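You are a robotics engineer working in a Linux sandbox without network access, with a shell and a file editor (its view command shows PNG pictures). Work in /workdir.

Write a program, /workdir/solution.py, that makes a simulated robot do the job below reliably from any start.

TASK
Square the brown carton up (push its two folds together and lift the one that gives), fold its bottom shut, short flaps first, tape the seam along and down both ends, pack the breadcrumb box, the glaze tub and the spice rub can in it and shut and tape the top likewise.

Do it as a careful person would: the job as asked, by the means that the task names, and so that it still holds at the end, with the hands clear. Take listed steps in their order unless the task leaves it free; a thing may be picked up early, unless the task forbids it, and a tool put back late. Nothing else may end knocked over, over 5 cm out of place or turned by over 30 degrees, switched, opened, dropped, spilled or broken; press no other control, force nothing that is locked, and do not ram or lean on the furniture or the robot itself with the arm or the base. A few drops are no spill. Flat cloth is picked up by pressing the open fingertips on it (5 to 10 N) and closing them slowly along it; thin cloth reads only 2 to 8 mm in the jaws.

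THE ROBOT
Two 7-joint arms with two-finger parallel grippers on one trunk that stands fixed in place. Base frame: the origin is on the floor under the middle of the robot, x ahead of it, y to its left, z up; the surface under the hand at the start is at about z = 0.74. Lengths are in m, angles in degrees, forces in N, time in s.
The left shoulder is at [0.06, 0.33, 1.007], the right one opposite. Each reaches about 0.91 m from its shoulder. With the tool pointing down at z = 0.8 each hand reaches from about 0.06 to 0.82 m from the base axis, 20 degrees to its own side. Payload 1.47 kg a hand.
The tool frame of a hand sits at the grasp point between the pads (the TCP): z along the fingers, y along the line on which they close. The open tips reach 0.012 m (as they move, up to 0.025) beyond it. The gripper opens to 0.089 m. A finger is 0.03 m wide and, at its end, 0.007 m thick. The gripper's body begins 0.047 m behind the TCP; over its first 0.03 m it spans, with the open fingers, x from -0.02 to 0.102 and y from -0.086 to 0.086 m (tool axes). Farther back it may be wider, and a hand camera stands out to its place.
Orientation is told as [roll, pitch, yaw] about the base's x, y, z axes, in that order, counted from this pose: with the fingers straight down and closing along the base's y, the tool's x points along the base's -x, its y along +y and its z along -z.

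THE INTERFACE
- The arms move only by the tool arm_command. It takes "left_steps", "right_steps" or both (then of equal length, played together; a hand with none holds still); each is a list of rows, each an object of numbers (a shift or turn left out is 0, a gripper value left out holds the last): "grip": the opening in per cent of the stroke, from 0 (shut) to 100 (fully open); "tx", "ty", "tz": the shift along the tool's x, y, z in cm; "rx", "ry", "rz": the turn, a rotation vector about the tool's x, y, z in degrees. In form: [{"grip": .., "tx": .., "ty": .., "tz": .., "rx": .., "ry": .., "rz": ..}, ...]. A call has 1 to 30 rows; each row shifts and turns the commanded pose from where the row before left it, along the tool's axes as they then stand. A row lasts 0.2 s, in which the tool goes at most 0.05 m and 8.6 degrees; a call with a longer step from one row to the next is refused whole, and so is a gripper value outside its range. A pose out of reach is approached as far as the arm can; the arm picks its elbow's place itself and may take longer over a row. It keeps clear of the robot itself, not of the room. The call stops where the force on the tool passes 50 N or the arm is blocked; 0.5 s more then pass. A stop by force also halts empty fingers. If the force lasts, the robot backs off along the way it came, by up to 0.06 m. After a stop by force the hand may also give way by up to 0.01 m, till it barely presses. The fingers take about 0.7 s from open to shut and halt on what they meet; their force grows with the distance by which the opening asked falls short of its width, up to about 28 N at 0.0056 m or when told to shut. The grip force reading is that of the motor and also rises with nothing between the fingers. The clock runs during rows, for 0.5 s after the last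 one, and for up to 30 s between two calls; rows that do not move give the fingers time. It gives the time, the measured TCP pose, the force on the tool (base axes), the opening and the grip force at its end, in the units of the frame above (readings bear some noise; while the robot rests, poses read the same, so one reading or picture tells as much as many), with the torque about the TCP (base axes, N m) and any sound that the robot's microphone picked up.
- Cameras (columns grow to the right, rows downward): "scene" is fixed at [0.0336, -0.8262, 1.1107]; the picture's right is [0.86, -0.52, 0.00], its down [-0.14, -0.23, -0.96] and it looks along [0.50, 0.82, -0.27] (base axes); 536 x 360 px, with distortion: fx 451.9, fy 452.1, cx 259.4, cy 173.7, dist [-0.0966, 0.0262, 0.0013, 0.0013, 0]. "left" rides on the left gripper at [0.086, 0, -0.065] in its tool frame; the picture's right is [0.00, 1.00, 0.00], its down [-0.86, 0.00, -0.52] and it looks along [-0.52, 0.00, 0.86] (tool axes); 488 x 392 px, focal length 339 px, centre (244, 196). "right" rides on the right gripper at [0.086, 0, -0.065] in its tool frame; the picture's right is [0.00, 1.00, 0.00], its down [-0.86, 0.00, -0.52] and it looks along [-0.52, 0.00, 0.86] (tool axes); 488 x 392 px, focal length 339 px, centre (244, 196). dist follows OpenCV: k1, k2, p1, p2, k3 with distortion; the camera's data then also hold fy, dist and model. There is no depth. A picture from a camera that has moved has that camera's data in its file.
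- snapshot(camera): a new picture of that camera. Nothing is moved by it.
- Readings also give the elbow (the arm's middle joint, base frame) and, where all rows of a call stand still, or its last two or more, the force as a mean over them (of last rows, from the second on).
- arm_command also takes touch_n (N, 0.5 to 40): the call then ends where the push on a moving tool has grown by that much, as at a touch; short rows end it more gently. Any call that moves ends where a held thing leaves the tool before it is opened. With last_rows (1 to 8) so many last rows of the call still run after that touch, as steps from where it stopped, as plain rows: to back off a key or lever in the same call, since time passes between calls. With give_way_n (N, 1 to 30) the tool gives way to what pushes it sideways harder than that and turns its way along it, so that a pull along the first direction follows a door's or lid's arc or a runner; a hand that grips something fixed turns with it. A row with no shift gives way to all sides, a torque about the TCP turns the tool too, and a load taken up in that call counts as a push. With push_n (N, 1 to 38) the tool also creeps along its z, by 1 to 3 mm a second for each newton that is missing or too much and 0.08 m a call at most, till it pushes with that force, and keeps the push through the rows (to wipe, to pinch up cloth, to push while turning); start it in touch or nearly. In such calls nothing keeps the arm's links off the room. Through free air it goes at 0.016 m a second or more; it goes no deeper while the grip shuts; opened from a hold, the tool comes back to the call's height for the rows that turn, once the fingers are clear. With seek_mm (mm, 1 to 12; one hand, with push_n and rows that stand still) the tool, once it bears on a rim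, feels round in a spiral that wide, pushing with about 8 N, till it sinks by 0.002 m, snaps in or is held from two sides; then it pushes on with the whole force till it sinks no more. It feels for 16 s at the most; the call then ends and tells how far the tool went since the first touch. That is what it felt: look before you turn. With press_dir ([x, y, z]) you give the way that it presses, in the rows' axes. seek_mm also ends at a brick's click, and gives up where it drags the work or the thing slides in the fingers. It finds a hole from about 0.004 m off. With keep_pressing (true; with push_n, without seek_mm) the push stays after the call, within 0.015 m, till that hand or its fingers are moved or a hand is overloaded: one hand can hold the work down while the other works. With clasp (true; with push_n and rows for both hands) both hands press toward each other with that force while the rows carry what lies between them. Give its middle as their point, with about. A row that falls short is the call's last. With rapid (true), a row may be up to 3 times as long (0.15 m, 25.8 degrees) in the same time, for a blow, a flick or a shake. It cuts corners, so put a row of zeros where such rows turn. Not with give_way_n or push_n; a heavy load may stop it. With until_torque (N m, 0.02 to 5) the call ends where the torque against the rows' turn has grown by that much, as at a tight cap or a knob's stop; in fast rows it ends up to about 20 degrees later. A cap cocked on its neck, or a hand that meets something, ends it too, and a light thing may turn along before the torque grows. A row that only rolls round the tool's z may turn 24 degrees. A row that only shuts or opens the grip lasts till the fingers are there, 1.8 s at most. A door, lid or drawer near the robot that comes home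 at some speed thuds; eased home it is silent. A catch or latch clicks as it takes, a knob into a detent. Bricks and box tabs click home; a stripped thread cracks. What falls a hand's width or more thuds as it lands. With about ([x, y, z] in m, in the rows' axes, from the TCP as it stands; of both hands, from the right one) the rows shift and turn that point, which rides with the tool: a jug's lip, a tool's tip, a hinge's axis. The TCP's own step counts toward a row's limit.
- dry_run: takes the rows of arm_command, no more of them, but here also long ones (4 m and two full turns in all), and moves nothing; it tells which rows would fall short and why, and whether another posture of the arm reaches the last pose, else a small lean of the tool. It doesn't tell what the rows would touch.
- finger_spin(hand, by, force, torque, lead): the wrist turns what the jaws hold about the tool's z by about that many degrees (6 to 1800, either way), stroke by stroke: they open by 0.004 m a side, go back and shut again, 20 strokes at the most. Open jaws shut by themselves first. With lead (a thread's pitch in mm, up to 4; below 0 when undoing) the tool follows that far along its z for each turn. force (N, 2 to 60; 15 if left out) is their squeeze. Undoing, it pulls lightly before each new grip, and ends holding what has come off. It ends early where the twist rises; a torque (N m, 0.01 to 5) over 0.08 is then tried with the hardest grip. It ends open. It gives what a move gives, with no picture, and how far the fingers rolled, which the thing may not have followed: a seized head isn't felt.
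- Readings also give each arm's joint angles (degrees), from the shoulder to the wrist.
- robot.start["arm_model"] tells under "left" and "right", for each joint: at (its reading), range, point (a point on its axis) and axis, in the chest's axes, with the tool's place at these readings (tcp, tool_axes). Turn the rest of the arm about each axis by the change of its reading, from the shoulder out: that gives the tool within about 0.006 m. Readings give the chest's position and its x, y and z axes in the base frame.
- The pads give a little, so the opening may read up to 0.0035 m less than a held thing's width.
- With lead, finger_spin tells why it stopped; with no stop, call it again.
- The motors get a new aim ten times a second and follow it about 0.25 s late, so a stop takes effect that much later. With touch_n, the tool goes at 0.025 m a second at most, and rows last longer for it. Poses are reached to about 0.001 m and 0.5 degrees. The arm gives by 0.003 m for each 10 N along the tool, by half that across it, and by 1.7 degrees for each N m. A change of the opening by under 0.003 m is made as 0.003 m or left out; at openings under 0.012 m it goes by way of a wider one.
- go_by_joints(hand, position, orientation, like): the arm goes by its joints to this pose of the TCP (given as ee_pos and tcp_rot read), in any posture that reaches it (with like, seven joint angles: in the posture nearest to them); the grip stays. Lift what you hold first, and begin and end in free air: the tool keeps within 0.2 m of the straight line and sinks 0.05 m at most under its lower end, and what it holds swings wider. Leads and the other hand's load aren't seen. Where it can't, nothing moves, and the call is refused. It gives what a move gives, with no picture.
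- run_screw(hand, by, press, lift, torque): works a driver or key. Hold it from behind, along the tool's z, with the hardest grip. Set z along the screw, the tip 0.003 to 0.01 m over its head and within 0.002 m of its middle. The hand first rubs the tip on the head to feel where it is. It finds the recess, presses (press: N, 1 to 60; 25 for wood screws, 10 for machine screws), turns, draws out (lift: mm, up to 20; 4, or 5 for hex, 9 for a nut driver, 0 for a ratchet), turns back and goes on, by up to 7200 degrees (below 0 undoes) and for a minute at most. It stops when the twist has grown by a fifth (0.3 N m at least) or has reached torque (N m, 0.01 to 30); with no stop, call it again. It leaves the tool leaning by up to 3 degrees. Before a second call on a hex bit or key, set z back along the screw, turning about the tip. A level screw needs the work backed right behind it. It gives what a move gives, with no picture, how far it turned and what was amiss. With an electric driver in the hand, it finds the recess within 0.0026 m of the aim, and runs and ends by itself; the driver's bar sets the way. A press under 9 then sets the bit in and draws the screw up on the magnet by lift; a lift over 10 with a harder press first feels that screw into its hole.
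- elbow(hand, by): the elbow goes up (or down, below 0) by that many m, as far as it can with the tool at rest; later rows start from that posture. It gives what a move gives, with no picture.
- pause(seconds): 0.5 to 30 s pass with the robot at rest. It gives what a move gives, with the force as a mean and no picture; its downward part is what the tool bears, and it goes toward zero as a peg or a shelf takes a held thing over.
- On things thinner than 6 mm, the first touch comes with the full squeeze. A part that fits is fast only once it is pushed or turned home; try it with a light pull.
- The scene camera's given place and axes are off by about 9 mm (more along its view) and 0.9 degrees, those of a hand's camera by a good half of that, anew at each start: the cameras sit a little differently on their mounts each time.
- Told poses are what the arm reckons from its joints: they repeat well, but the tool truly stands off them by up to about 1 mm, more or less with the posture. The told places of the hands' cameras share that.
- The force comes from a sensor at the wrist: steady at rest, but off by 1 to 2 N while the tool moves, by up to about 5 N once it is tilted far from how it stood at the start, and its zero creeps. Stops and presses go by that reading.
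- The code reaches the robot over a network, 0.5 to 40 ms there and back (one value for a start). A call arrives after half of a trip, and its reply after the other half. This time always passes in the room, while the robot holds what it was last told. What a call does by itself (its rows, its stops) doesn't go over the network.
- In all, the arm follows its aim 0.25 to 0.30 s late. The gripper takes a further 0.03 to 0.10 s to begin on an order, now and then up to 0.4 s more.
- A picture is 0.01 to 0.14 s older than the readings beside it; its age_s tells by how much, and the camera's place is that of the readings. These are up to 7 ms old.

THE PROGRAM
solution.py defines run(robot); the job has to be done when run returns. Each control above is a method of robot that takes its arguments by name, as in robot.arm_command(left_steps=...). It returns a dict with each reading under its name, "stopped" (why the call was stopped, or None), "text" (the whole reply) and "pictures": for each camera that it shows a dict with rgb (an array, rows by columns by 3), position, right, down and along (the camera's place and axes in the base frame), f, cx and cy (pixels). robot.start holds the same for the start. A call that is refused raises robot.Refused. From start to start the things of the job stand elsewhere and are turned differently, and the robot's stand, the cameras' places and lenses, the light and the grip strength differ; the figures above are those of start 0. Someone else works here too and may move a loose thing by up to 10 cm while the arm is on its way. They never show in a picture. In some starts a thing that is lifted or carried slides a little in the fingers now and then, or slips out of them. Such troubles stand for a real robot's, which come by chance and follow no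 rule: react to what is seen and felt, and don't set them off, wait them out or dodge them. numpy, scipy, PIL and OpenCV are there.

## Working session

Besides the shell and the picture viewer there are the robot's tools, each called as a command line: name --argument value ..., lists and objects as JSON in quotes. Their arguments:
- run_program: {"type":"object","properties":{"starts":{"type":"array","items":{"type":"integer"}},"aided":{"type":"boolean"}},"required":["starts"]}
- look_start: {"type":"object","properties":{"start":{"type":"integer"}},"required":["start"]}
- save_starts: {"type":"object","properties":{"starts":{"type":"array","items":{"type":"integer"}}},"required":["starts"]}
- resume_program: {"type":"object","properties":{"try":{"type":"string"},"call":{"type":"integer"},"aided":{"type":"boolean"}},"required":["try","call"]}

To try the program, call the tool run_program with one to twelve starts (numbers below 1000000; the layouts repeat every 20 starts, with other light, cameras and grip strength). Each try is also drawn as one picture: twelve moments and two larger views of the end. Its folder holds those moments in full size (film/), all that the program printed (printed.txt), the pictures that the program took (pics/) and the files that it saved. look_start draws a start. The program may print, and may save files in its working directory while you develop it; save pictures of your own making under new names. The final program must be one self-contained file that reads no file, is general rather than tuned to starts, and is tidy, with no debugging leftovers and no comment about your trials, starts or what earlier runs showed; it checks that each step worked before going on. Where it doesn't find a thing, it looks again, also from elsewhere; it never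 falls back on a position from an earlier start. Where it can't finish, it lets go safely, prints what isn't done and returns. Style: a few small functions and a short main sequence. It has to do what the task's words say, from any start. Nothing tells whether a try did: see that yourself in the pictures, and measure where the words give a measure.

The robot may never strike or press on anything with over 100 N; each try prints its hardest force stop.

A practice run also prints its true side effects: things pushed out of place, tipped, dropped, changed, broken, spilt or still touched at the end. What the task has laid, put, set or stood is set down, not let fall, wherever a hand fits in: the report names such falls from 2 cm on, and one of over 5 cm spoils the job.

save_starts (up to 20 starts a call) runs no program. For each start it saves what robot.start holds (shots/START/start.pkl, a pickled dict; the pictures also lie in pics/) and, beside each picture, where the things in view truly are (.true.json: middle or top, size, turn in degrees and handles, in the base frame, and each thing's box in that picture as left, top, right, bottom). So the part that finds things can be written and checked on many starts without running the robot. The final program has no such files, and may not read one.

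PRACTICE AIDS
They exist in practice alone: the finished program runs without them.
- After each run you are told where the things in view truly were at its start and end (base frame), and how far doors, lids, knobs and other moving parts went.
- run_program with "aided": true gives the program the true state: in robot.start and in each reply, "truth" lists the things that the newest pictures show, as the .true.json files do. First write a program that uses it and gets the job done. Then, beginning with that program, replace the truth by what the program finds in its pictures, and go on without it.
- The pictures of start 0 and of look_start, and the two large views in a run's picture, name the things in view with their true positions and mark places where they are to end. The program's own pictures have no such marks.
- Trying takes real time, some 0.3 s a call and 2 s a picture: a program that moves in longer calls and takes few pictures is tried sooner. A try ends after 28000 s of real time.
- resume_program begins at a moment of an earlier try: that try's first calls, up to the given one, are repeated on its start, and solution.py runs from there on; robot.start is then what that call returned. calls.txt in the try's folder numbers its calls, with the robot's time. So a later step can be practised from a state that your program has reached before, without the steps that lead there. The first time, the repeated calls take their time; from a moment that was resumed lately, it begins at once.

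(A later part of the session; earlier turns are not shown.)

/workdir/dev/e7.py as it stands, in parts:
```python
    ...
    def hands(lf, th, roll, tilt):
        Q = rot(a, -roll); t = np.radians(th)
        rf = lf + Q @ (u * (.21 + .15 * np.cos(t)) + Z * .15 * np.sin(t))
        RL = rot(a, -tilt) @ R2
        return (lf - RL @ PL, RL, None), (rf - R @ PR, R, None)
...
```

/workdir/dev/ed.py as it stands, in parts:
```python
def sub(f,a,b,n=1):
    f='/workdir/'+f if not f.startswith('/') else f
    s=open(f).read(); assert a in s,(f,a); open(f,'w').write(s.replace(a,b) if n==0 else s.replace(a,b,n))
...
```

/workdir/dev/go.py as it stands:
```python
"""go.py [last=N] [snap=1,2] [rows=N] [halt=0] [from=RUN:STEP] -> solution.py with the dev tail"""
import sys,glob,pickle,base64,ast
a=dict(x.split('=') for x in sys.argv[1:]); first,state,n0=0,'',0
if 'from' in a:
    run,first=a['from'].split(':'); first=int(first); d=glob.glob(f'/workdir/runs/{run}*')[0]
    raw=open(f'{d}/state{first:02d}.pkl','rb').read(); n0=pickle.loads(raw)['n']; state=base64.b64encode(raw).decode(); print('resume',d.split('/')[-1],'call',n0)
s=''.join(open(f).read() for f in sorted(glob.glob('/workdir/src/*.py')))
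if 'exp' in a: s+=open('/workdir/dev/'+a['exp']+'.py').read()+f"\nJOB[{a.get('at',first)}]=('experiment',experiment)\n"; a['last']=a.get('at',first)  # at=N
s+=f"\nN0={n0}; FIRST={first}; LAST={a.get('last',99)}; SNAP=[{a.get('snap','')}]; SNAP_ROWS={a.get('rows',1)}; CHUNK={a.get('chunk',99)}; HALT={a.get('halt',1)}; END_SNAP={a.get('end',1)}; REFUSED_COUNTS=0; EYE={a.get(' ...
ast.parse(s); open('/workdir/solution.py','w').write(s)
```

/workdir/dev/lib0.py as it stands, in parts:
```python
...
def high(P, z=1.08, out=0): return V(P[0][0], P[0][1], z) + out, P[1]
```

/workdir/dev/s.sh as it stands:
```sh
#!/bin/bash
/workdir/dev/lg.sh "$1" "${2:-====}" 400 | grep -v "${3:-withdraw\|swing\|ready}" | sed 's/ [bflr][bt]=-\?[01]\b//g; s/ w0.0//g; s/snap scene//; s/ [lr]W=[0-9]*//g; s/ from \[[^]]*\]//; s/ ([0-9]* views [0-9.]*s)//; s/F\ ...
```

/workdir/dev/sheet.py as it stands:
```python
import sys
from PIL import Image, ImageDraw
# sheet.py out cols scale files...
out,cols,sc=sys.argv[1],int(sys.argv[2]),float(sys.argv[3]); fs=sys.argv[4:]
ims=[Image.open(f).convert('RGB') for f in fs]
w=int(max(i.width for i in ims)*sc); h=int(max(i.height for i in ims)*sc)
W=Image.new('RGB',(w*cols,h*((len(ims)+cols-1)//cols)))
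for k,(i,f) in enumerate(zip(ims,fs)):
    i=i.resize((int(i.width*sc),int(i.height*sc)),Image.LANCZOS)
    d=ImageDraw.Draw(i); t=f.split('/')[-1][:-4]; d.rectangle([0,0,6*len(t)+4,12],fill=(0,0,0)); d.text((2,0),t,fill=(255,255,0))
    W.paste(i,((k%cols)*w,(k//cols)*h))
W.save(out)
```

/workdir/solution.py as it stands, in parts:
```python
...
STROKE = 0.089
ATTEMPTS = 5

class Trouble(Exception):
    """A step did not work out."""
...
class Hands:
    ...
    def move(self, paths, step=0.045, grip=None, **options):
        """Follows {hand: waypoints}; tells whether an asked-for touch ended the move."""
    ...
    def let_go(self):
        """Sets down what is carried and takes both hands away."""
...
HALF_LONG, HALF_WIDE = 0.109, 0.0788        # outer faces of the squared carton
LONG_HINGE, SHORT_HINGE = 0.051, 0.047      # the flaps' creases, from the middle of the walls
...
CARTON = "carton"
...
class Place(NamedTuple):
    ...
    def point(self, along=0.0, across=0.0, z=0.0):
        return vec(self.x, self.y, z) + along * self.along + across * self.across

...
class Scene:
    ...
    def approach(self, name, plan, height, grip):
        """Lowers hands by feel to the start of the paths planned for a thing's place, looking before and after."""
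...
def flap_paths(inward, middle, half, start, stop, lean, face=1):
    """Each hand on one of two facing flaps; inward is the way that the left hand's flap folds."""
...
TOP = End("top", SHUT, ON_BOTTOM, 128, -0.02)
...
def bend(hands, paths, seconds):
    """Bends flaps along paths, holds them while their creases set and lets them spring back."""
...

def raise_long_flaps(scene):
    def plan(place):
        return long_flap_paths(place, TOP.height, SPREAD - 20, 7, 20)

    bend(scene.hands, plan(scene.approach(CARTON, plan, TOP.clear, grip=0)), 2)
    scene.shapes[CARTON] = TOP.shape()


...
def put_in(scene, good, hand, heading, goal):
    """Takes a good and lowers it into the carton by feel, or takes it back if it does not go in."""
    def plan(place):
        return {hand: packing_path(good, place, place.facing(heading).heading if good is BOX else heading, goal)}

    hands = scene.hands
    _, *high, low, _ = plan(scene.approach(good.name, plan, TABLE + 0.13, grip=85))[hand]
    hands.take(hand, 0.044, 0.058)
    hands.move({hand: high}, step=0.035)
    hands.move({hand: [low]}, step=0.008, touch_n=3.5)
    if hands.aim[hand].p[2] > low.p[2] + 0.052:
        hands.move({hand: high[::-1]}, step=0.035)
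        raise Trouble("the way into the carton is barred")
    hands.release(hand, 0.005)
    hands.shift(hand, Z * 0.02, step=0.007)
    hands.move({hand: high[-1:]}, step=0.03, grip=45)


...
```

```bash
cd /workdir; P=runs/081_start80/pics; python3 dev/sheet.py tmp/a.png 4 0.8 $P/264_left.png $P/265_right.png $P/267_left.png $P/268_right.png $P/278_left.png $P/281_right.png $P/286_right.png $P/288_right.png $P/298_left.png $P/301_right.png $P/307_left.png $P/308_right.png; cat dev/tail.py
```

```text
# ================================================================ dev tail
import base64, pickle, traceback, time
from PIL import Image
np.set_printoptions(precision=3, suppress=True, linewidth=250)
LOG = open('log.txt', 'w'); TRUTH = {}; ARMS = {}; LASTQ = {}; DEV = dict(n=N0, step=-1, fit=0)
def log(*a): print(*a, file=LOG, flush=True)
def where():
    fs = [f for f in traceback.extract_stack() if f.name not in ('where', 'call', 'run', '<lambda>', 'move', 'wrapped', 'best_fit', 'attempt', '__exit__', 'approach', 'making') and f.filename == __file__]
    return '>'.join(f.name for f in fs if f.name != 'tape' or f is fs[0])
def carton_truth(T):
    o = ''
    walls = [T.get(n) for n in ('brown carton', 'brown carton back wall', 'brown carton left wall', 'brown carton right wall')]
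    c = [None if w is None else np.array(w['centre']) for w in walls]
    mid = (c[0] + c[1]) / 2 if c[0] is not None and c[1] is not None else (c[2] + c[3]) / 2 if c[2] is not None and c[3] is not None else None
    if mid is not None: o += f' mid={mid}'
    if walls[0]: o += f" yaw={walls[0].get('yaw')} tilt={walls[0].get('tilt')}"
    o += ' ' + ' '.join(''.join(w[0] for w in n.split()[2:-1]) + ('W' if 'wall' in n else '') + '=%.0f' % t['now'] for n, t in sorted(T.items()) if 'now' in t and n.startswith('brown'))
    return o
def truth_of(name, T):
    if name == 'carton': return carton_truth(T)
    return ' '.join(f"{t['centre']} yaw={t.get('yaw')} tilt={t.get('tilt')}" for n, t in T.items() if name in n and 'centre' in t)
class Proxy:
    def __init__(s, robot): s.r = robot; s.Refused = robot.Refused; s.start = dict(robot.start)
    def __getattr__(s, name):
        def call(**k):
            rows = max(len(k.get(h + '_steps', [])) for h in HANDS)
            if DEV['step'] in SNAP and rows > CHUNK and not any(w in where() for w in ('withdraw', 'ready', 'find')):
                for i in range(0, rows, CHUNK):
                    r = call(**{a: b[i:i + CHUNK] if a.endswith('_steps') else b for a, b in k.items()})
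                    if r['stopped']: break
                return r
            try: r = getattr(s.r, name)(**k)
            except s.r.Refused as e:
                DEV['n'] += REFUSED_COUNTS; log('   REFUSED', name, where(), str(e)[:300]); raise
            DEV['n'] += 1
            if name == 'snapshot':
                TRUTH.clear(); TRUTH.update({t['name']: t for t in r.get('truth') or []})
                log(DEV['n'], 'snap', k['camera'], *([carton_truth(TRUTH)] if k['camera'] == 'scene' else [])); return r
            opts = {a: (len(b) if a.endswith('steps') else b) for a, b in k.items() if a not in ('position', 'orientation', 'like')}
            o = f"{DEV['n']} {r['t']:.1f} {where()} " + ' '.join(f"{a.replace('_steps', '')}={b}" for a, b in opts.items())
            for h in HANDS:
                o += f" |{h[0].upper()} {np.array(r[h + '_ee_pos'])} F{np.round(r[h + '_wrist_force'], 1)} w{r[h + '_grip_width'] * 1000:.1f}"
                q = np.array(r[h + '_joint angles']); st = ARMS[h].strain(q)
                if len(k.get(h + '_steps', [])) > 1 and h in LASTQ and not r['stopped']:
                    e = LASTQ[h]; W = ARMS[h].forward(e)[0]
                    for row in k[h + '_steps']:
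                        W = Pose(W.p + W.R @ vec(row['tx'], row['ty'], row['tz']) / 100, W.R @ Rotation.from_rotvec([row['rx'], row['ry'], row['rz']], degrees=True).as_matrix())
                        e = None if e is None else ARMS[h].solve(W, e, .04)
                    if e is None or np.abs(e - q).max() > 7: o += f" DEVIATES from{LASTQ[h].round().astype(int)} emu{None if e is None else e.round().astype(int)} real{q.round().astype(int)}"
                LASTQ[h] = q
                if st > 6 and DEV['step']: o += f' STRAIN{st:.0f}'
                if name == 'go_by_joints' and k['hand'] == h and np.abs(q - k['like']).max() > 8: o += f" OTHER{np.round(k['like']).astype(int)}"
                if name == 'go_by_joints' and k['hand'] == h or st > 6 and DEV['step'] or r['stopped'] and 'block' in r['stopped']: o += f" q{np.round(r[h + '_joint angles']).astype(int)}"
            if 'run_gun' in where() or 'steady' in where():
                Pr = Pose(np.array(r['right_ee_pos']), Rotation.from_euler('xyz', r['right_tcp_rot'], degrees=True).as_matrix() @ TOOL_DOWN); pl = DEV['scene'].places['carton']; d = Pr.p + Pr.R @ ROLLER - pl.point()
                o += f" ROLLER {d @ pl.along * 1000:.0f} {(d[2] - (BOTTOM if DEV['step'] < 9 else TOP).top) * 1000:.0f} e{np.degrees(np.arctan2(-Pr.R[2, 0], -Pr.R[:, 0] @ pl.along)):.0f}"
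            if where().endswith(('take>shift', 'take')): o += f" GRIP{max(r['left_grip_force'], r['right_grip_force'])}"
            notes = [l for l in r['text'].split('\n') if not l.startswith(('t:', 'left_', 'right_', 'chest', 'stops so', 'left joints allow', 'right joints allow', 'stopped'))]
            log(o.replace('  ', ' ').replace('[ ', '['), *([f"STOP {r['stopped']}"] if r['stopped'] else []), *[n[:200] for n in notes])
            if name == 'arm_command' and DEV['step'] in SNAP and not EYE and rows >= SNAP_ROWS and not any(w in where() for w in ('withdraw', 'ready', 'find')): s.snapshot(camera='scene')
            if EYE and rows >= EYE and DEV['step'] in SNAP and 'scene' in DEV:
                for h in list(DEV['scene'].hands.carrying):
                    s.snapshot(camera=h); g = TRUTH.get('red tape gun')
                    if g: Pr = Pose(np.array(r['right_ee_pos']), Rotation.from_euler('xyz', r['right_tcp_rot'], degrees=True).as_matrix() @ TOOL_DOWN); log('   INHAND', (Pr.R.T @ (g['centre'] - Pr.p) * 1000).round(), g.get('yaw'), g.get('tilt'), 'T', np.round(Pr.R.T @ r['right_wrist_torque'], 2))
            return r
        return call
real_fit = best_fit
def best_fit(views, shapes, starts):
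    t0 = time.process_time(); fit, shape, place = real_fit(views, shapes, starts)
    if shape is None: log('   FIT none', shapes[0].name); return fit, shape, place
    DEV['fit'] += 1
    log(f"   FIT#{DEV['fit']} {where()} {shape.name}[{[s is shape for s in shapes].index(True)}/{len(shapes)}] {fit:.2f} {np.array(place)} from {np.array(starts[0])} ({len(views)} views {time.process_time() - t0:.1f}s) TRUE {truth_of(shape.name, TRUTH)}")
    if len(views) < 7 or fit < .9:
        ims = []
        for v in views[-4:]:
            im = v.rgb.copy(); cv2.drawContours(im, cv2.findContours((silhouette(v, shape, place) == 2).astype(np.uint8), cv2.RETR_LIST, cv2.CHAIN_APPROX_NONE)[0], -1, (0, 255, 255), 1); ims.append(im)
        Image.fromarray(np.hstack(ims)).save(f"fit{DEV['fit']:02d}.jpg", quality=88)
        pickle.dump([(v.hand, {k: x for k, x in v.picture.items()}) for v in views] + [dict(TRUTH), tuple(starts[0])], open(f"fit{DEV['fit']:02d}.pkl", 'wb'))
    return fit, shape, place
real_seam = seam_line
def seam_line(view, place, top):
    r = real_seam(view, place, top); DEV['fit'] += 1; log(f"   SEAM#{DEV['fit']} {r[1]:.3f} {np.array(r[0])} from {np.array(place)} TRUE {carton_truth(TRUTH)}")
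    pickle.dump([(view.hand, dict(view.picture)), dict(TRUTH), tuple(place)], open(f"fit{DEV['fit']:02d}.pkl", 'wb')); return r
real_sag = gun_sag
def gun_sag(before, after, tool):
    r = real_sag(before, after, tool); g = TRUTH.get('red tape gun') or {}; log('   SAG', r, 'TRUE tilt', g.get('tilt')); return r
real_sample = View.sample
def sample(view, layer, grid):
    r = real_sample(view, layer, grid)
    if len(grid) == 36 or len(grid) == 35:
        DEV['fit'] += 1; log(f"   INSIDE#{DEV['fit']}", np.sum(r > .5), *[np.sum(real_sample(view, colour_map(view, g.colour), grid) > .5) for g in GOODS]); Image.fromarray(view.rgb).save(f"inside{DEV['fit']:02d}.jpg", quality=90)
    if len(grid) == 6:
        DEV['fit'] += 1; log(f"   TAPE#{DEV['fit']}", np.round(np.linalg.norm(np.median(r[:, :3], axis=1) - np.median(r[:, 3:], axis=1), axis=1), 2)); im = view.rgb.copy()
        for u, v in view.project(np.array(grid)).reshape(-1, 2): cv2.circle(im, (int(u + .5), int(v + .5)), 1, (0, 0, 255), -1)
        Image.fromarray(im).save(f"tape{DEV['fit']:02d}.png")
    return r
View.sample = sample
def freeze(v):
    return ('Leaflet', tuple(v)) if isinstance(v, Leaflet) else ('Place', tuple(v)) if isinstance(v, Place) else ('Shape', tuple(v)) if isinstance(v, Shape) else v if isinstance(v, Counter) else {k: freeze(x) for k, x in v.items()} if isinstance(v, dict) else v
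def thaw(v):
    if isinstance(v, Counter): return v
    if isinstance(v, tuple) and v and isinstance(v[0], str) and v[0] == 'Leaflet': return Leaflet(v[1][0], v[1][1] if isinstance(v[1][1], tuple) else (v[1][1] - .45, v[1][1]))
    if isinstance(v, np.ndarray) and v.shape == (2,): return Leaflet(v, .2)
    if isinstance(v, tuple) and v and isinstance(v[0], str) and v[0] == 'Shape': return {s.name: s for s in (GUN, *GOODS)}.get(v[1][0]) or Shape(*v[1])
    return Place(*v[1]) if isinstance(v, tuple) and v and isinstance(v[0], str) and v[0] == 'Place' else {k: thaw(x) for k, x in v.items()} if isinstance(v, dict) else v
def tape_shows(scene, end, side):
    """Tells whether tape, which is yellower than card or gleams, covers one half of the seam and runs down that end."""
    place = scene.places[FLAT.name]
    pose = eye_pose(place.point(side * 0.235, z=1.13), place.point(side * 0.09, z=0.86), 90 + side * 65)
    scene.hands.ready({"right": [pose]}, grip=100)
    view = scene.view("right")
    place = refine([view], end.shape(*SHUT), place)
    spots = [(along, end.top) for along in (0.01, 0.035, 0.06, 0.085)] + [(HALF_LONG, end.top - z) for z in (0.018, 0.032)]
    grid = [[place.point(side * along, across, z) for across in (-0.008, 0, 0.008, -0.055, -0.045, 0.045, 0.055)]
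            for along, z in spots]
    _, yellow, light = tints(view)
    looks = view.sample(np.dstack([yellow, np.log(light) / 2]), grid)
    return np.all(np.linalg.norm(np.median(looks[:, :3], axis=1) - np.median(looks[:, 3:], axis=1), axis=1) > 0.1)


real_tape = tape
def tape(scene, end):
    real_tape(scene, end)
    if SHOWS:
        for side in (1, -1):
            try: tape_shows(scene, end, side)
            except Trouble as e: log('   TAPE view failed', e)
for n in (6, 18): JOB[n] = (JOB[n][0], tape, JOB[n][2]) if JOB[n][1] is real_tape else JOB[n]
class Until(BaseException): pass
def dev_step(n, step):
    def wrapped(scene, *args):
        if n < FIRST: return
        if n == FIRST and STATE and DEV['step'] < 0:
            st = pickle.loads(base64.b64decode(STATE)); vars(scene).update(thaw(st['scene'])); scene.hands.clear = st['clear']; scene.hands.arms['left'].wall = st.get('wall', .5)
        DEV['scene'] = scene; DEV['step'] = n; ARMS['left'].wall = scene.hands.arms['left'].wall
        if n == 1: log('WALL', ARMS['left'].wall, 'LEAFLET', scene.leaflet)
        if DEV.get('saved') != n: DEV['saved'] = n; pickle.dump(dict(n=DEV['n'], scene=freeze({k: v for k, v in vars(scene).items() if k != 'hands'}), clear=scene.hands.clear, wall=scene.hands.arms['left'].wall,
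                         model={k: scene.hands.robot.start[k] for k in ('arm_model', 'chest position')}), open(f'state{n:02d}.pkl', 'wb'))
        if n > LAST: raise Until
        log(f'==== {n} {JOB[n][0]} (after call {DEV["n"]})')
        try: return step(scene, *args)
        except Exception as e:
            log('!!!!', repr(e), '' if isinstance(e, Trouble) else traceback.format_exc()); HALT and print('!!', n, repr(e)[:150])
            if HALT: scene.hands.robot.snapshot(camera='scene'); raise Until
            raise
        finally:
            if n and END_SNAP: scene.hands.robot.snapshot(camera='scene')
    return wrapped
for n, job in enumerate(JOB): JOB[n] = (job[0], dev_step(n, job[1]), *job[2:])
real_print = print
def print(*a, **k):
    real_print(*a, **k)
    if 'file' not in k: log('PRINT', *a)
real_run = run
def run(robot):
    robot = Proxy(robot)
    if STATE: robot.start.update(pickle.loads(base64.b64decode(STATE))['model'])
    ARMS.update({h: Arm(robot.start, h) for h in HANDS})
    try: real_run(robot)
    except Until: pass
```

View /workdir/tmp/a.png

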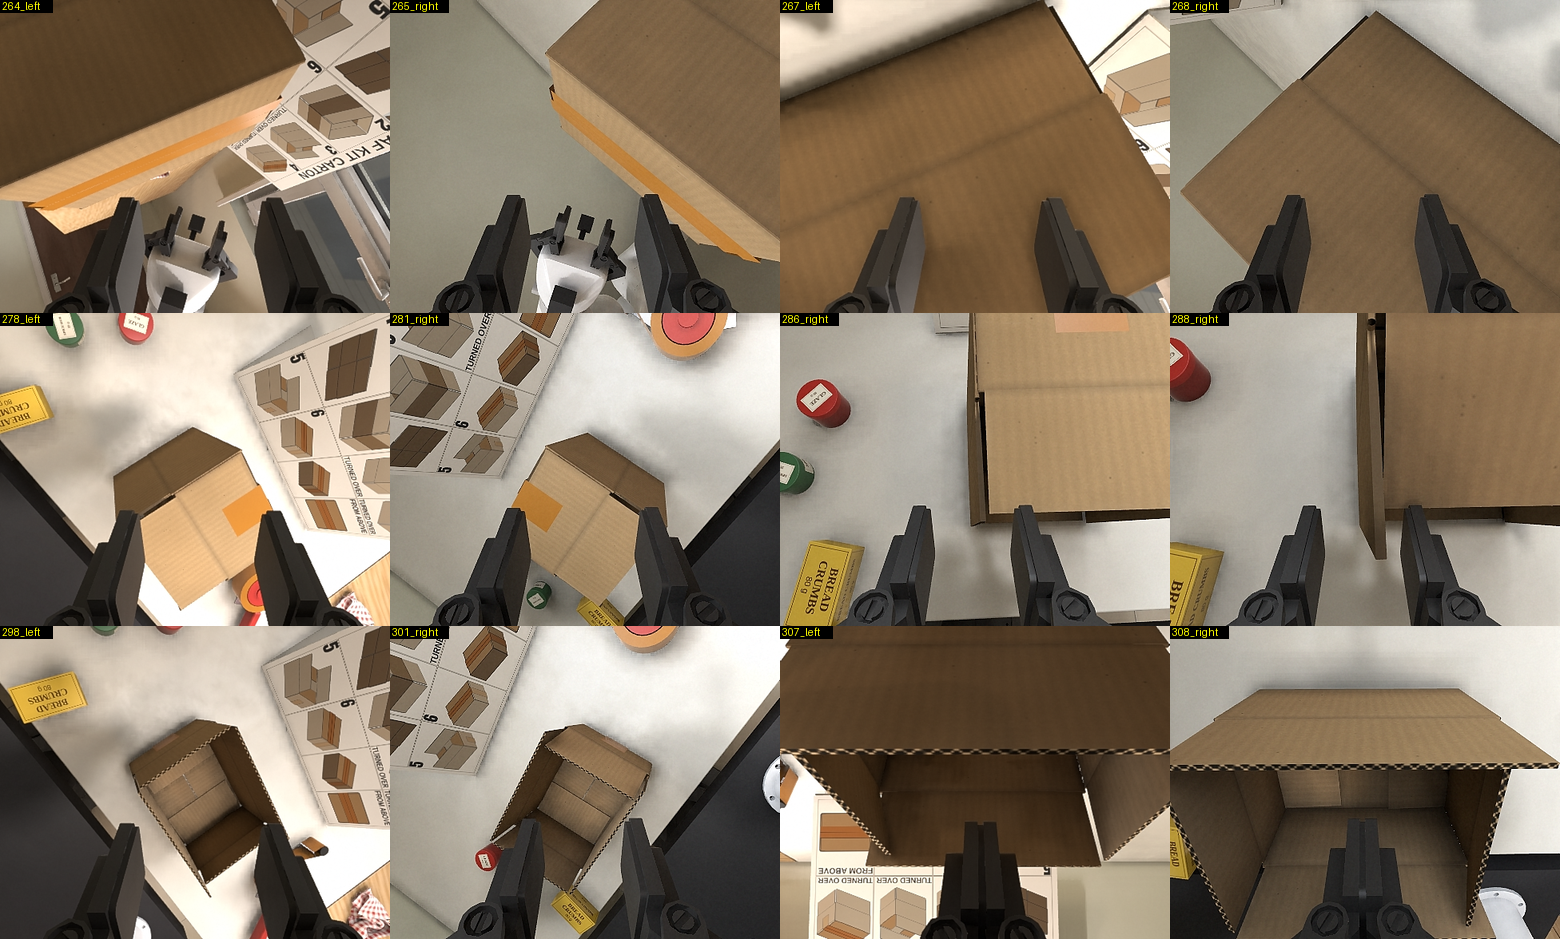

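```bash
cd /workdir; cat dev/ed.py; dev/s.sh 071_start53 "==== 14" 2>/dev/null | head -24 | cut -c1-230; grep -A16 "==== 9 " runs/071_start53/log.txt | cut -c1-230; sed -n 1,50p src/4_vision.py
```

```text
def sub(f,a,b,n=1):
    f='/workdir/'+f if not f.startswith('/') else f
    s=open(f).read(); assert a in s,(f,a); open(f,'w').write(s.replace(a,b) if n==0 else s.replace(a,b,n))
B,A,C,V,S,P,T,M=[f'src/{n}.py' for n in '1_base 2_arms 3_camera 4_vision 5_scene 6_paths 7_steps 8_main'.split()]
==== 14 raise the top's long flaps (after call 366)
 FIT#85 raise_long_flaps>still_there carton[0/1] .81 [ .483 -.161 -88.281] TRUE mid=[ .482 -.161 .792] yaw=-89.0 tilt=90 bb=90 bt=-21 bW=92 fb=90 ft=-20
372 654.2 raise_long_flaps l4 r4 touch_n=5 |L [.347 -.162 .894] |R [.611 -.159 .894] 
 FIT#86 raise_long_flaps>still_there carton[0/1] .96 [ .483 -.16 -89.027] TRUE mid=[ .482 -.161 .792] yaw=-89.0 tilt=90 bb=90 bt=-21 bW=92 fb=90 ft=-20
375 655.1 raise_long_flaps>bend l1 r1 |L [.347 -.162 .894] |R [.611 -.158 .894] 
376 657.6 raise_long_flaps>bend l10 r10 |L [.385 -.162 .92] F[-2.7 .4 -1.2] |R [.574 -.16 .921] 
377 660.2 raise_long_flaps>bend>wait seconds=2 |L [.385 -.162 .92] |R [.574 -.16 .921] 
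378 662.1 raise_long_flaps>bend l7 r7 |L [.356 -.162 .906] |R [.602 -.159 .906] 
379 mid=[ .48 -.16 .792] yaw=-90.0 tilt=90 bb=90 bt=-2 bW=92 fb=90 ft=-2
==== 15 fold the top's short flaps (after call 379)
 FIT#87 fold_short_flaps>swivel>carry>still_there carton[0/1] .81 [ .483 -.157 -89.367] TRUE mid=[ .48 -.16 .792] yaw=-90.0 tilt=90 bb=90 bt=-2 bW=92 fb=90 ft=-2 lb=90 rb=90
385 674.7 fold_short_flaps>swivel>carry r1 touch_n=5 |L [.5 .28 1.25] |R [.556 -.16 .967] w36.0
 FIT#88 fold_short_flaps>swivel>carry>still_there carton[0/1] .82 [ .483 -.157 -89.625] TRUE mid=[ .48 -.16 .792] yaw=-90.0 tilt=90 bb=90 bt=-2 bW=92 fb=90 ft=-2 lb=90 rb=90
387 676.4 fold_short_flaps>swivel>carry r5 |L [.5 .28 1.25] |R [.555 -.16 .906] w36.0
388 677.5 fold_short_flaps>swivel>carry>take>shift r1 |L [.5 .28 1.25] |R [.555 -.16 .906] w3.7 GRIP25.0
389 680.7 fold_short_flaps>swivel>carry r13 |L [.5 .28 1.25] |R [.546 -.113 .914] F[.2 -.5 -1.4] w3.7
390 681.6 fold_short_flaps>swivel>carry r2 |L [.5 .28 1.25] |R [.546 -.113 .907] w3.7
391 682.8 fold_short_flaps>swivel>carry>release>shift r1 |L [.5 .28 1.25] |R [.545 -.113 .907] w36.9
392 683.9 fold_short_flaps>swivel>carry r3 |L [.5 .28 1.25] |R [.546 -.113 .956] w36.9
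 FIT#89 fold_short_flaps>swivel>carry>find>identify carton[0/2] .92 [ .469 -.111 -89.772] TRUE mid=[ .469 -.113 .792] yaw=-90.0 tilt=90 bt=-2 bW=92 ft=-2 lb=90 rb=90
 FIT#90 fold_short_flaps>still_there carton[0/1] .92 [ .469 -.112 -90.308] TRUE mid=[ .469 -.113 .792] yaw=-90.0 tilt=90 bb=90 bt=-2 bW=92 ft=-2
405 705.9 fold_short_flaps l4 r4 touch_n=5 |L [.469 .037 .906] |R [.47 -.261 .906] 
 FIT#91 fold_short_flaps>still_there carton[0/1] .88 [ .468 -.112 -90.364] TRUE mid=[ .469 -.113 .792] yaw=-90.0 tilt=90 bb=90 bt=-2 bW=92 ft=-2
408 706.8 fold_short_flaps>bend l1 r1 |L [.469 .038 .906] |R [.47 -.261 .906] 
==== 9 stand it top up (after call 254)
255 408.4 open_upward>carry>ready>withdraw right=4 |L [0.484 0.03 1.177] F[0.  0.1 -0.2] w49.3 |R [0.484 -0.331 1.177] F[0.3 0. 0.2] w48.7
256 413.0 open_upward>carry>ready>swing>go_by_joints hand=left |L [0.5  0.279 1.25 ] F[0.1 0.2 0. ] w49.3 q[36  7 -34 62  4 113 -86] |R [0.484 -0.33  1.177] F[0. 0. 0.2] w48.7
257 415.1 open_upward>carry>ready>swing>go_by_joints hand=right |L [0.5  0.279 1.25 ] F[0.2 0.1 0. ] w49.3 |R [0.42 -0.33  1.079] F[0. 0.1 0.7] w48.7 q[50 -31 -37 120 -18 86 17]
258 417.2 open_upward>carry>ready right=8 |L [0.5  0.279 1.25 ] F[0.2 0.3 -0.3] w49.3 |R [0.384 -0.059 1.002] F[0.2 0.3 0.7] w35.7
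259 snap right
   FIT#53 open_upward>carry>still_there carton[0/1] 0.97 [  0.54   -0.14  -91.012] from [  0.537  -0.135 -89.585] (1 views 0.1s) TRUE  mid=[ 0.536 -0.137  0.849] yaw=-91.0 tilt=92 bb=90 bt=1 bW=92 fb=90 ft=1 lb=90 lt=1 lW=88 rt=-0
260 421.2 open_upward>carry right=5 touch_n=5 |L [0.5  0.279 1.25 ] F[-0.1 0.5 -0.1] w49.3 |R [0.387 -0.059 0.92 ] F[0.3 0.1 0.5] w35.7
261 snap right
   FIT#54 open_upward>carry>still_there carton[0/1] 0.97 [  0.539  -0.141 -90.337] from [  0.539  -0.138 -90.298] (1 views 0.1s) TRUE  mid=[ 0.536 -0.137  0.849] yaw=-91.0 tilt=92 bb=90 bt=1 bW=92 fb=90 ft=1 lb=90 lt=1 lW=88 rt=0 
262 422.6 open_upward>carry right=4 |L [0.5  0.279 1.25 ] F[-0.2 0.3 -0.2] w49.3 |R [0.428 -0.059 0.876] F[-0.3 0.2 0.9] w35.7
263 423.8 open_upward>carry>take>shift right=1 |L [0.5  0.279 1.25 ] F[0.1 0.3 -0.1] w49.3 |R [0.428 -0.059 0.876] F[0.2 0.1 0.4] w3.7 GRIP25.9
264 430.1 open_upward>carry right=29 |L [0.5  0.279 1.25 ] F[0.  0.2 -0.1] w49.3 |R [0.548 -0.186 0.926] F[0.1 0. -0.7] w3.7
265 431.5 open_upward>carry right=4 |L [0.5  0.279 1.25 ] F[0.1 0.2 -0.1] w49.3 |R [0.549 -0.185 0.908] F[0. 1.1 4.4] w3.7
266 433.1 open_upward>carry>release>shift right=1 |L [0.5  0.279 1.25 ] F[0.  0.2 -0.2] w49.3 |R [0.549 -0.185 0.908] F[0.3 -0.1 0.2] w36.9
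267 434.0 open_upward>carry right=2 |L [0.5  0.279 1.25 ] F[0.2 0.4 0. ] w49.3 |R [0.548 -0.223 0.94 ] F[0.1 0.1 0.4] w36.9
268 436.2 open_upward>carry>find>views_from>withdraw right=8 |L [0.5  0.279 1.25 ] F[0.3 0.3 -0.2] w49.3 |R [0.501 -0.331 1.08 ] F[0.3 0.2 -0.5] w36.9

# ---------------------------------------------------------------- shapes and finding them

HALF_LONG, HALF_WIDE = 0.109, 0.0788        # outer faces of the squared carton
LONG_HINGE, SHORT_HINGE = 0.051, 0.047      # the flaps' creases, from the middle of the walls
FLAP, CARD = 0.076, 0.0035
CARTON = "carton"
OPEN, SHUT = (0, 0), (90, 90)               # angles of the short and the long flaps of one end


class Shape(NamedTuple):
    """How a thing looks."""
    name: str
    colour: str
    period: int         # the turn after which it looks the same
    solids: list        # convex parts that show the colour
    foot: object = None  # of a body that ends in them and may show it

    def mark(self, place):
        """The middle of its first part."""
        return place.point(*self.solids[0].mean(axis=0))


class Place(NamedTuple):
    x: float
    y: float
    heading: float

    @property
    def along(self):
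        return toward(X, Y, self.heading)

    @property
    def across(self):
        return toward(X, Y, self.heading + 90)

    def point(self, along=0.0, across=0.0, z=0.0):
        return vec(self.x, self.y, z) + along * self.along + across * self.across

    def facing(self, heading):
        """The same place, told from the end that points nearer to a heading."""
        return self._replace(heading=heading + (self.heading - heading + 90) % 180 - 90)

    def distance(self, other):
        """How far a point 0.1 m from the middle moves between two places, at most."""
        return np.hypot(self.x - other.x, self.y - other.y) + 0.1 * np.linalg.norm(self.along - other.along)


def block(xs, ys, zs):
    return np.array(list(itertools.product(xs, ys, zs)), float)
```

```bash
cd /workdir; python3 - <<'E'
exec(open('dev/ed.py').read())
sub(T,'''def raise_long_flaps(scene):
''','''def straighten_short_flaps(scene):
    """Pushes the top's short flaps back upright from inside."""
    def plan(place):
        return flap_paths(place.along, place.point(z=TOP.height + SHORT_HINGE), HALF_LONG, 35, -16, 18, -1)

    bend(scene.hands, plan(scene.approach(CARTON, plan, TOP.clear, grip=0)), 2)


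def raise_long_flaps(scene):
''')
sub(T,'''        hands.move({hand: high[::-1]}, step=0.035)
        raise Trouble("the way into the carton is barred")''','''        hands.move({hand: high[::-1]}, step=0.035)
        hands.let_go()
        straighten_short_flaps(scene)
        raise Trouble("the way into the carton was barred")''')
sub('dev/tail.py',"rows > CHUNK and not","rows > CHUNK and 'touch_n' not in k and not")
E
python3 dev/go.py last=14 snap=9,14 chunk=6 halt=0 end=0 shows=0; sed -i 's/^ATTEMPTS = 5/ATTEMPTS = 2/' solution.py
```

```text
(no output)
```

run_program --starts '[76,80]' --aided true

```text
start 76: the program ran to its end; ended at 672 s after 385 calls; force stops 0; side effects: none; picture: runs/082_start76/film.png
truly, at the start (base frame, m): brown carton middle [0.483, -0.009, 0.742], turned -88.0 degrees; breadcrumb box middle [0.511, 0.209, 0.76], turned -34.0 degrees; brown carton inside top [0.439, -0.01, 0.818], turned -88.0 degrees; glaze tub middle [0.304, 0.211, 0.761], turned 55.0 degrees; spice rub can middle [0.323, 0.093, 0.758], turned -46.0 degrees; brown carton back wall middle [0.488, -0.159, 0.751], turned to 178.0 degrees (shut 90.0, open 0.0); brown carton back bottom flap middle [0.4, -0.162, 0.751], turned to 0.0 degrees (shut 90.0, open 0.0); brown carton right bottom flap middle [0.405, -0.192, 0.744], turned to -0.0 degrees (shut 90.0, open 0.0); brown carton right wall middle [0.49, -0.189, 0.744], turned to 2.0 degrees (shut 90.0, open 0.0); brown carton back top flap middle [0.577, -0.155, 0.751], turned to 0.0 degrees (shut 90.0, open 0.0); brown carton front bottom flap middle [0.394, -0.012, 0.742], turned to 0.0 degrees (shut 90.0, open 0.0); brown carton right top flap middle [0.574, -0.186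, 0.744], turned to -0.0 degrees (shut 90.0, open 0.0); brown carton left wall middle [0.482, 0.021, 0.748], turned to 2.0 degrees (shut 90.0, open 0.0); brown carton left bottom flap middle [0.397, 0.018, 0.748], turned to 0.0 degrees (shut 90.0, open 0.0); brown carton front top flap middle [0.572, -0.006, 0.742], turned to 0.0 degrees (shut 90.0, open 0.0); brown carton left top flap middle [0.567, 0.024, 0.748], turned to 0.0 degrees (shut 90.0, open 0.0)
truly, at the end (base frame, m): brown carton middle [0.457, -0.126, 0.793], turned -87.0 degrees; brown carton back top flap middle [0.302, -0.14, 0.881], turned to -1.9 degrees (shut 90.0, open 0.0); brown carton front top flap middle [0.46, -0.126, 0.882], turned to -5.0 degrees (shut 90.0, open 0.0); brown carton back wall middle [0.304, -0.14, 0.792], turned to 92.4 degrees (shut 90.0, open 0.0); brown carton right top flap middle [0.386, -0.24, 0.878], turned to -0.0 degrees (shut 90.0, open 0.0); brown carton left top flap middle [0.374, -0.027, 0.878], turned to 0.5 degrees (shut 90.0, open 0.0); brown carton back bottom flap middle [0.342, -0.138, 0.742], turned to 89.8 degrees (shut 90.0, open 0.0); brown carton front bottom flap middle [0.419, -0.128, 0.742], turned to 90.1 degrees (shut 90.0, open 0.0); brown carton right wall middle [0.386, -0.24, 0.793], turned to 87.6 degrees (shut 90.0, open 0.0); brown carton left wall middle [0.374, -0.026, 0.793], turned to 87.6 degrees (shut 90.0, open 0.0); brown carton left bottom flap middle [0.378, -0.064, 0.746], turned to 89.8 degrees (shut 90.0, open 0.0); carton leaflet middle [0.728, -0.11, 0.873], turned -85.0 degrees; red tape gun middle [0.569, -0.472, 0.769], turned 14.0 degrees
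truly, parts that move: brown carton back wall turns from 90 (shut) to 0 (open) degrees: 178 at the start, 45 to 178 on the way, 92.4 at the end; brown carton back bottom flap turns from 90 (shut) to 0 (open) degrees: 0 at the start, -2 to 90.3 on the way, 89.8 at the end; brown carton right bottom flap turns from 90 (shut) to 0 (open) degrees: -0 at the start, -0 to 133.7 on the way, 89.8 at the end; brown carton right wall turns from 90 (shut) to 0 (open) degrees: 2 at the start, 2 to 135 on the way, 87.6 at the end; brown carton back top flap turns from 90 (shut) to 0 (open) degrees: 0 at the start, -45 to 6.7 on the way, -1.9 at the end; brown carton front bottom flap turns from 90 (shut) to 0 (open) degrees: 0 at the start, 0 to 90.3 on the way, 90.1 at the end; brown carton right top flap turns from 90 (shut) to 0 (open) degrees: -0 at the start, -0 to -0 on the way, -0 at the end; brown carton left wall turns from 90 (shut) to 0 (open) degrees: 2 at the start, 2 to 135.1 on the way, 87.6 at the end

start 80: the program ran to its end; ended at 406 s after 250 calls; force stops 0; side effects: none; picture: runs/082_start80/film.png
truly, at the start (base frame, m): breadcrumb box middle [0.248, 0.148, 0.76], turned 167.0 degrees; brown carton inside top [0.32, -0.034, 0.818], turned -80.0 degrees; glaze tub middle [0.482, 0.167, 0.761], turned 135.0 degrees; spice rub can middle [0.387, 0.211, 0.758], turned 71.0 degrees; brown carton back top flap middle [0.477, -0.159, 0.751], turned to 0.0 degrees (shut 90.0, open 0.0); brown carton back wall middle [0.39, -0.174, 0.751], turned to 178.0 degrees (shut 90.0, open 0.0); brown carton right top flap middle [0.478, -0.189, 0.744], turned to -0.0 degrees (shut 90.0, open 0.0); brown carton right wall middle [0.395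, -0.204, 0.744], turned to 2.0 degrees (shut 90.0, open 0.0); brown carton back bottom flap middle [0.302, -0.189, 0.751], turned to 0.0 degrees (shut 90.0, open 0.0); brown carton front top flap middle [0.452, -0.011, 0.742], turned to 0.0 degrees (shut 90.0, open 0.0); brown carton right bottom flap middle [0.311, -0.218, 0.744], turned to -0.0 degrees (shut 90.0, open 0.0); brown carton left top flap middle [0.443, 0.018, 0.748], turned to 0.0 degrees (shut 90.0, open 0.0); brown carton left wall middle [0.359, 0.004, 0.748], turned to 2.0 degrees (shut 90.0, open 0.0); carton leaflet middle [0.703, -0.194, 0.873], turned -90.0 degrees; brown carton front bottom flap middle [0.277, -0.041, 0.742], turned to 0.0 degrees (shut 90.0, open 0.0); brown carton left bottom flap middle [0.275, -0.011, 0.748], turned to 0.0 degrees (shut 90.0, open 0.0)
truly, at the end (base frame, m): breadcrumb box middle [0.248, 0.148, 0.76], turned 167.0 degrees; brown carton inside top [0.388, -0.078, 0.911], turned -160.0 degrees; brown carton front bottom flap middle [0.375, -0.042, 0.917], turned to 90.3 degrees (shut 90.0, open 0.0); brown carton back bottom flap middle [0.395, -0.116, 0.917], turned to 90.2 degrees (shut 90.0, open 0.0); brown carton right bottom flap middle [0.321, -0.103, 0.913], turned to 90.0 degrees (shut 90.0, open 0.0); brown carton back wall middle [0.408, -0.152, 0.866], turned to 92.5 degrees (shut 90.0, open 0.0); brown carton right wall middle [0.285, -0.115, 0.866], turned to 87.5 degrees (shut 90.0, open 0.0); red tape gun middle [0.411, -0.454, 0.769], turned 37.0 degrees; brown carton back top flap middle [0.408, -0.152, 0.778], turned to 0.7 degrees (shut 90.0, open 0.0); brown carton right top flap middle [0.284, -0.114, 0.782], turned to -0.0 degrees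 (shut 90.0, open 0.0); carton leaflet middle [0.703, -0.194, 0.873], turned -90.0 degrees
truly, parts that move: brown carton back top flap turns from 90 (shut) to 0 (open) degrees: 0 at the start, 0 to 3.4 on the way, 0.7 at the end; brown carton back wall turns from 90 (shut) to 0 (open) degrees: 178 at the start, 45 to 178 on the way, 92.5 at the end; brown carton right top flap turns from 90 (shut) to 0 (open) degrees: -0 at the start, -0 to -0 on the way, -0 at the end; brown carton right wall turns from 90 (shut) to 0 (open) degrees: 2 at the start, 2 to 135 on the way, 87.5 at the end; brown carton back bottom flap turns from 90 (shut) to 0 (open) degrees: 0 at the start, -2 to 90.3 on the way, 90.2 at the end; brown carton front top flap turns from 90 (shut) to 0 (open) degrees: 0 at the start, -2 to 1.3 on the way, 1.3 at the end; brown carton right bottom flap turns from 90 (shut) to 0 (open) degrees: -0 at the start, -0 to 129 on the way, 90 at the end; brown carton left top flap turns from 90 (shut) to 0 (open) degrees: 0 at the start, 0 to 0 on the way, 0 at the end
Trying to tape the bottom: the tape did not come off the roll.
Trying to tape the bottom: the right hand felt nothing to press on.
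Not done: tape the bottom; put the tape gun back; lay the carton over; stand it top up; spread the top's long flaps; pack the breadcrumb box; pack the glaze tub; pack the spice rub can; raise the top's long flaps; fold the top's short flaps; turn the top's seam to the tape gun; fold the top's long flaps; tape the top; put the tape gun back
```

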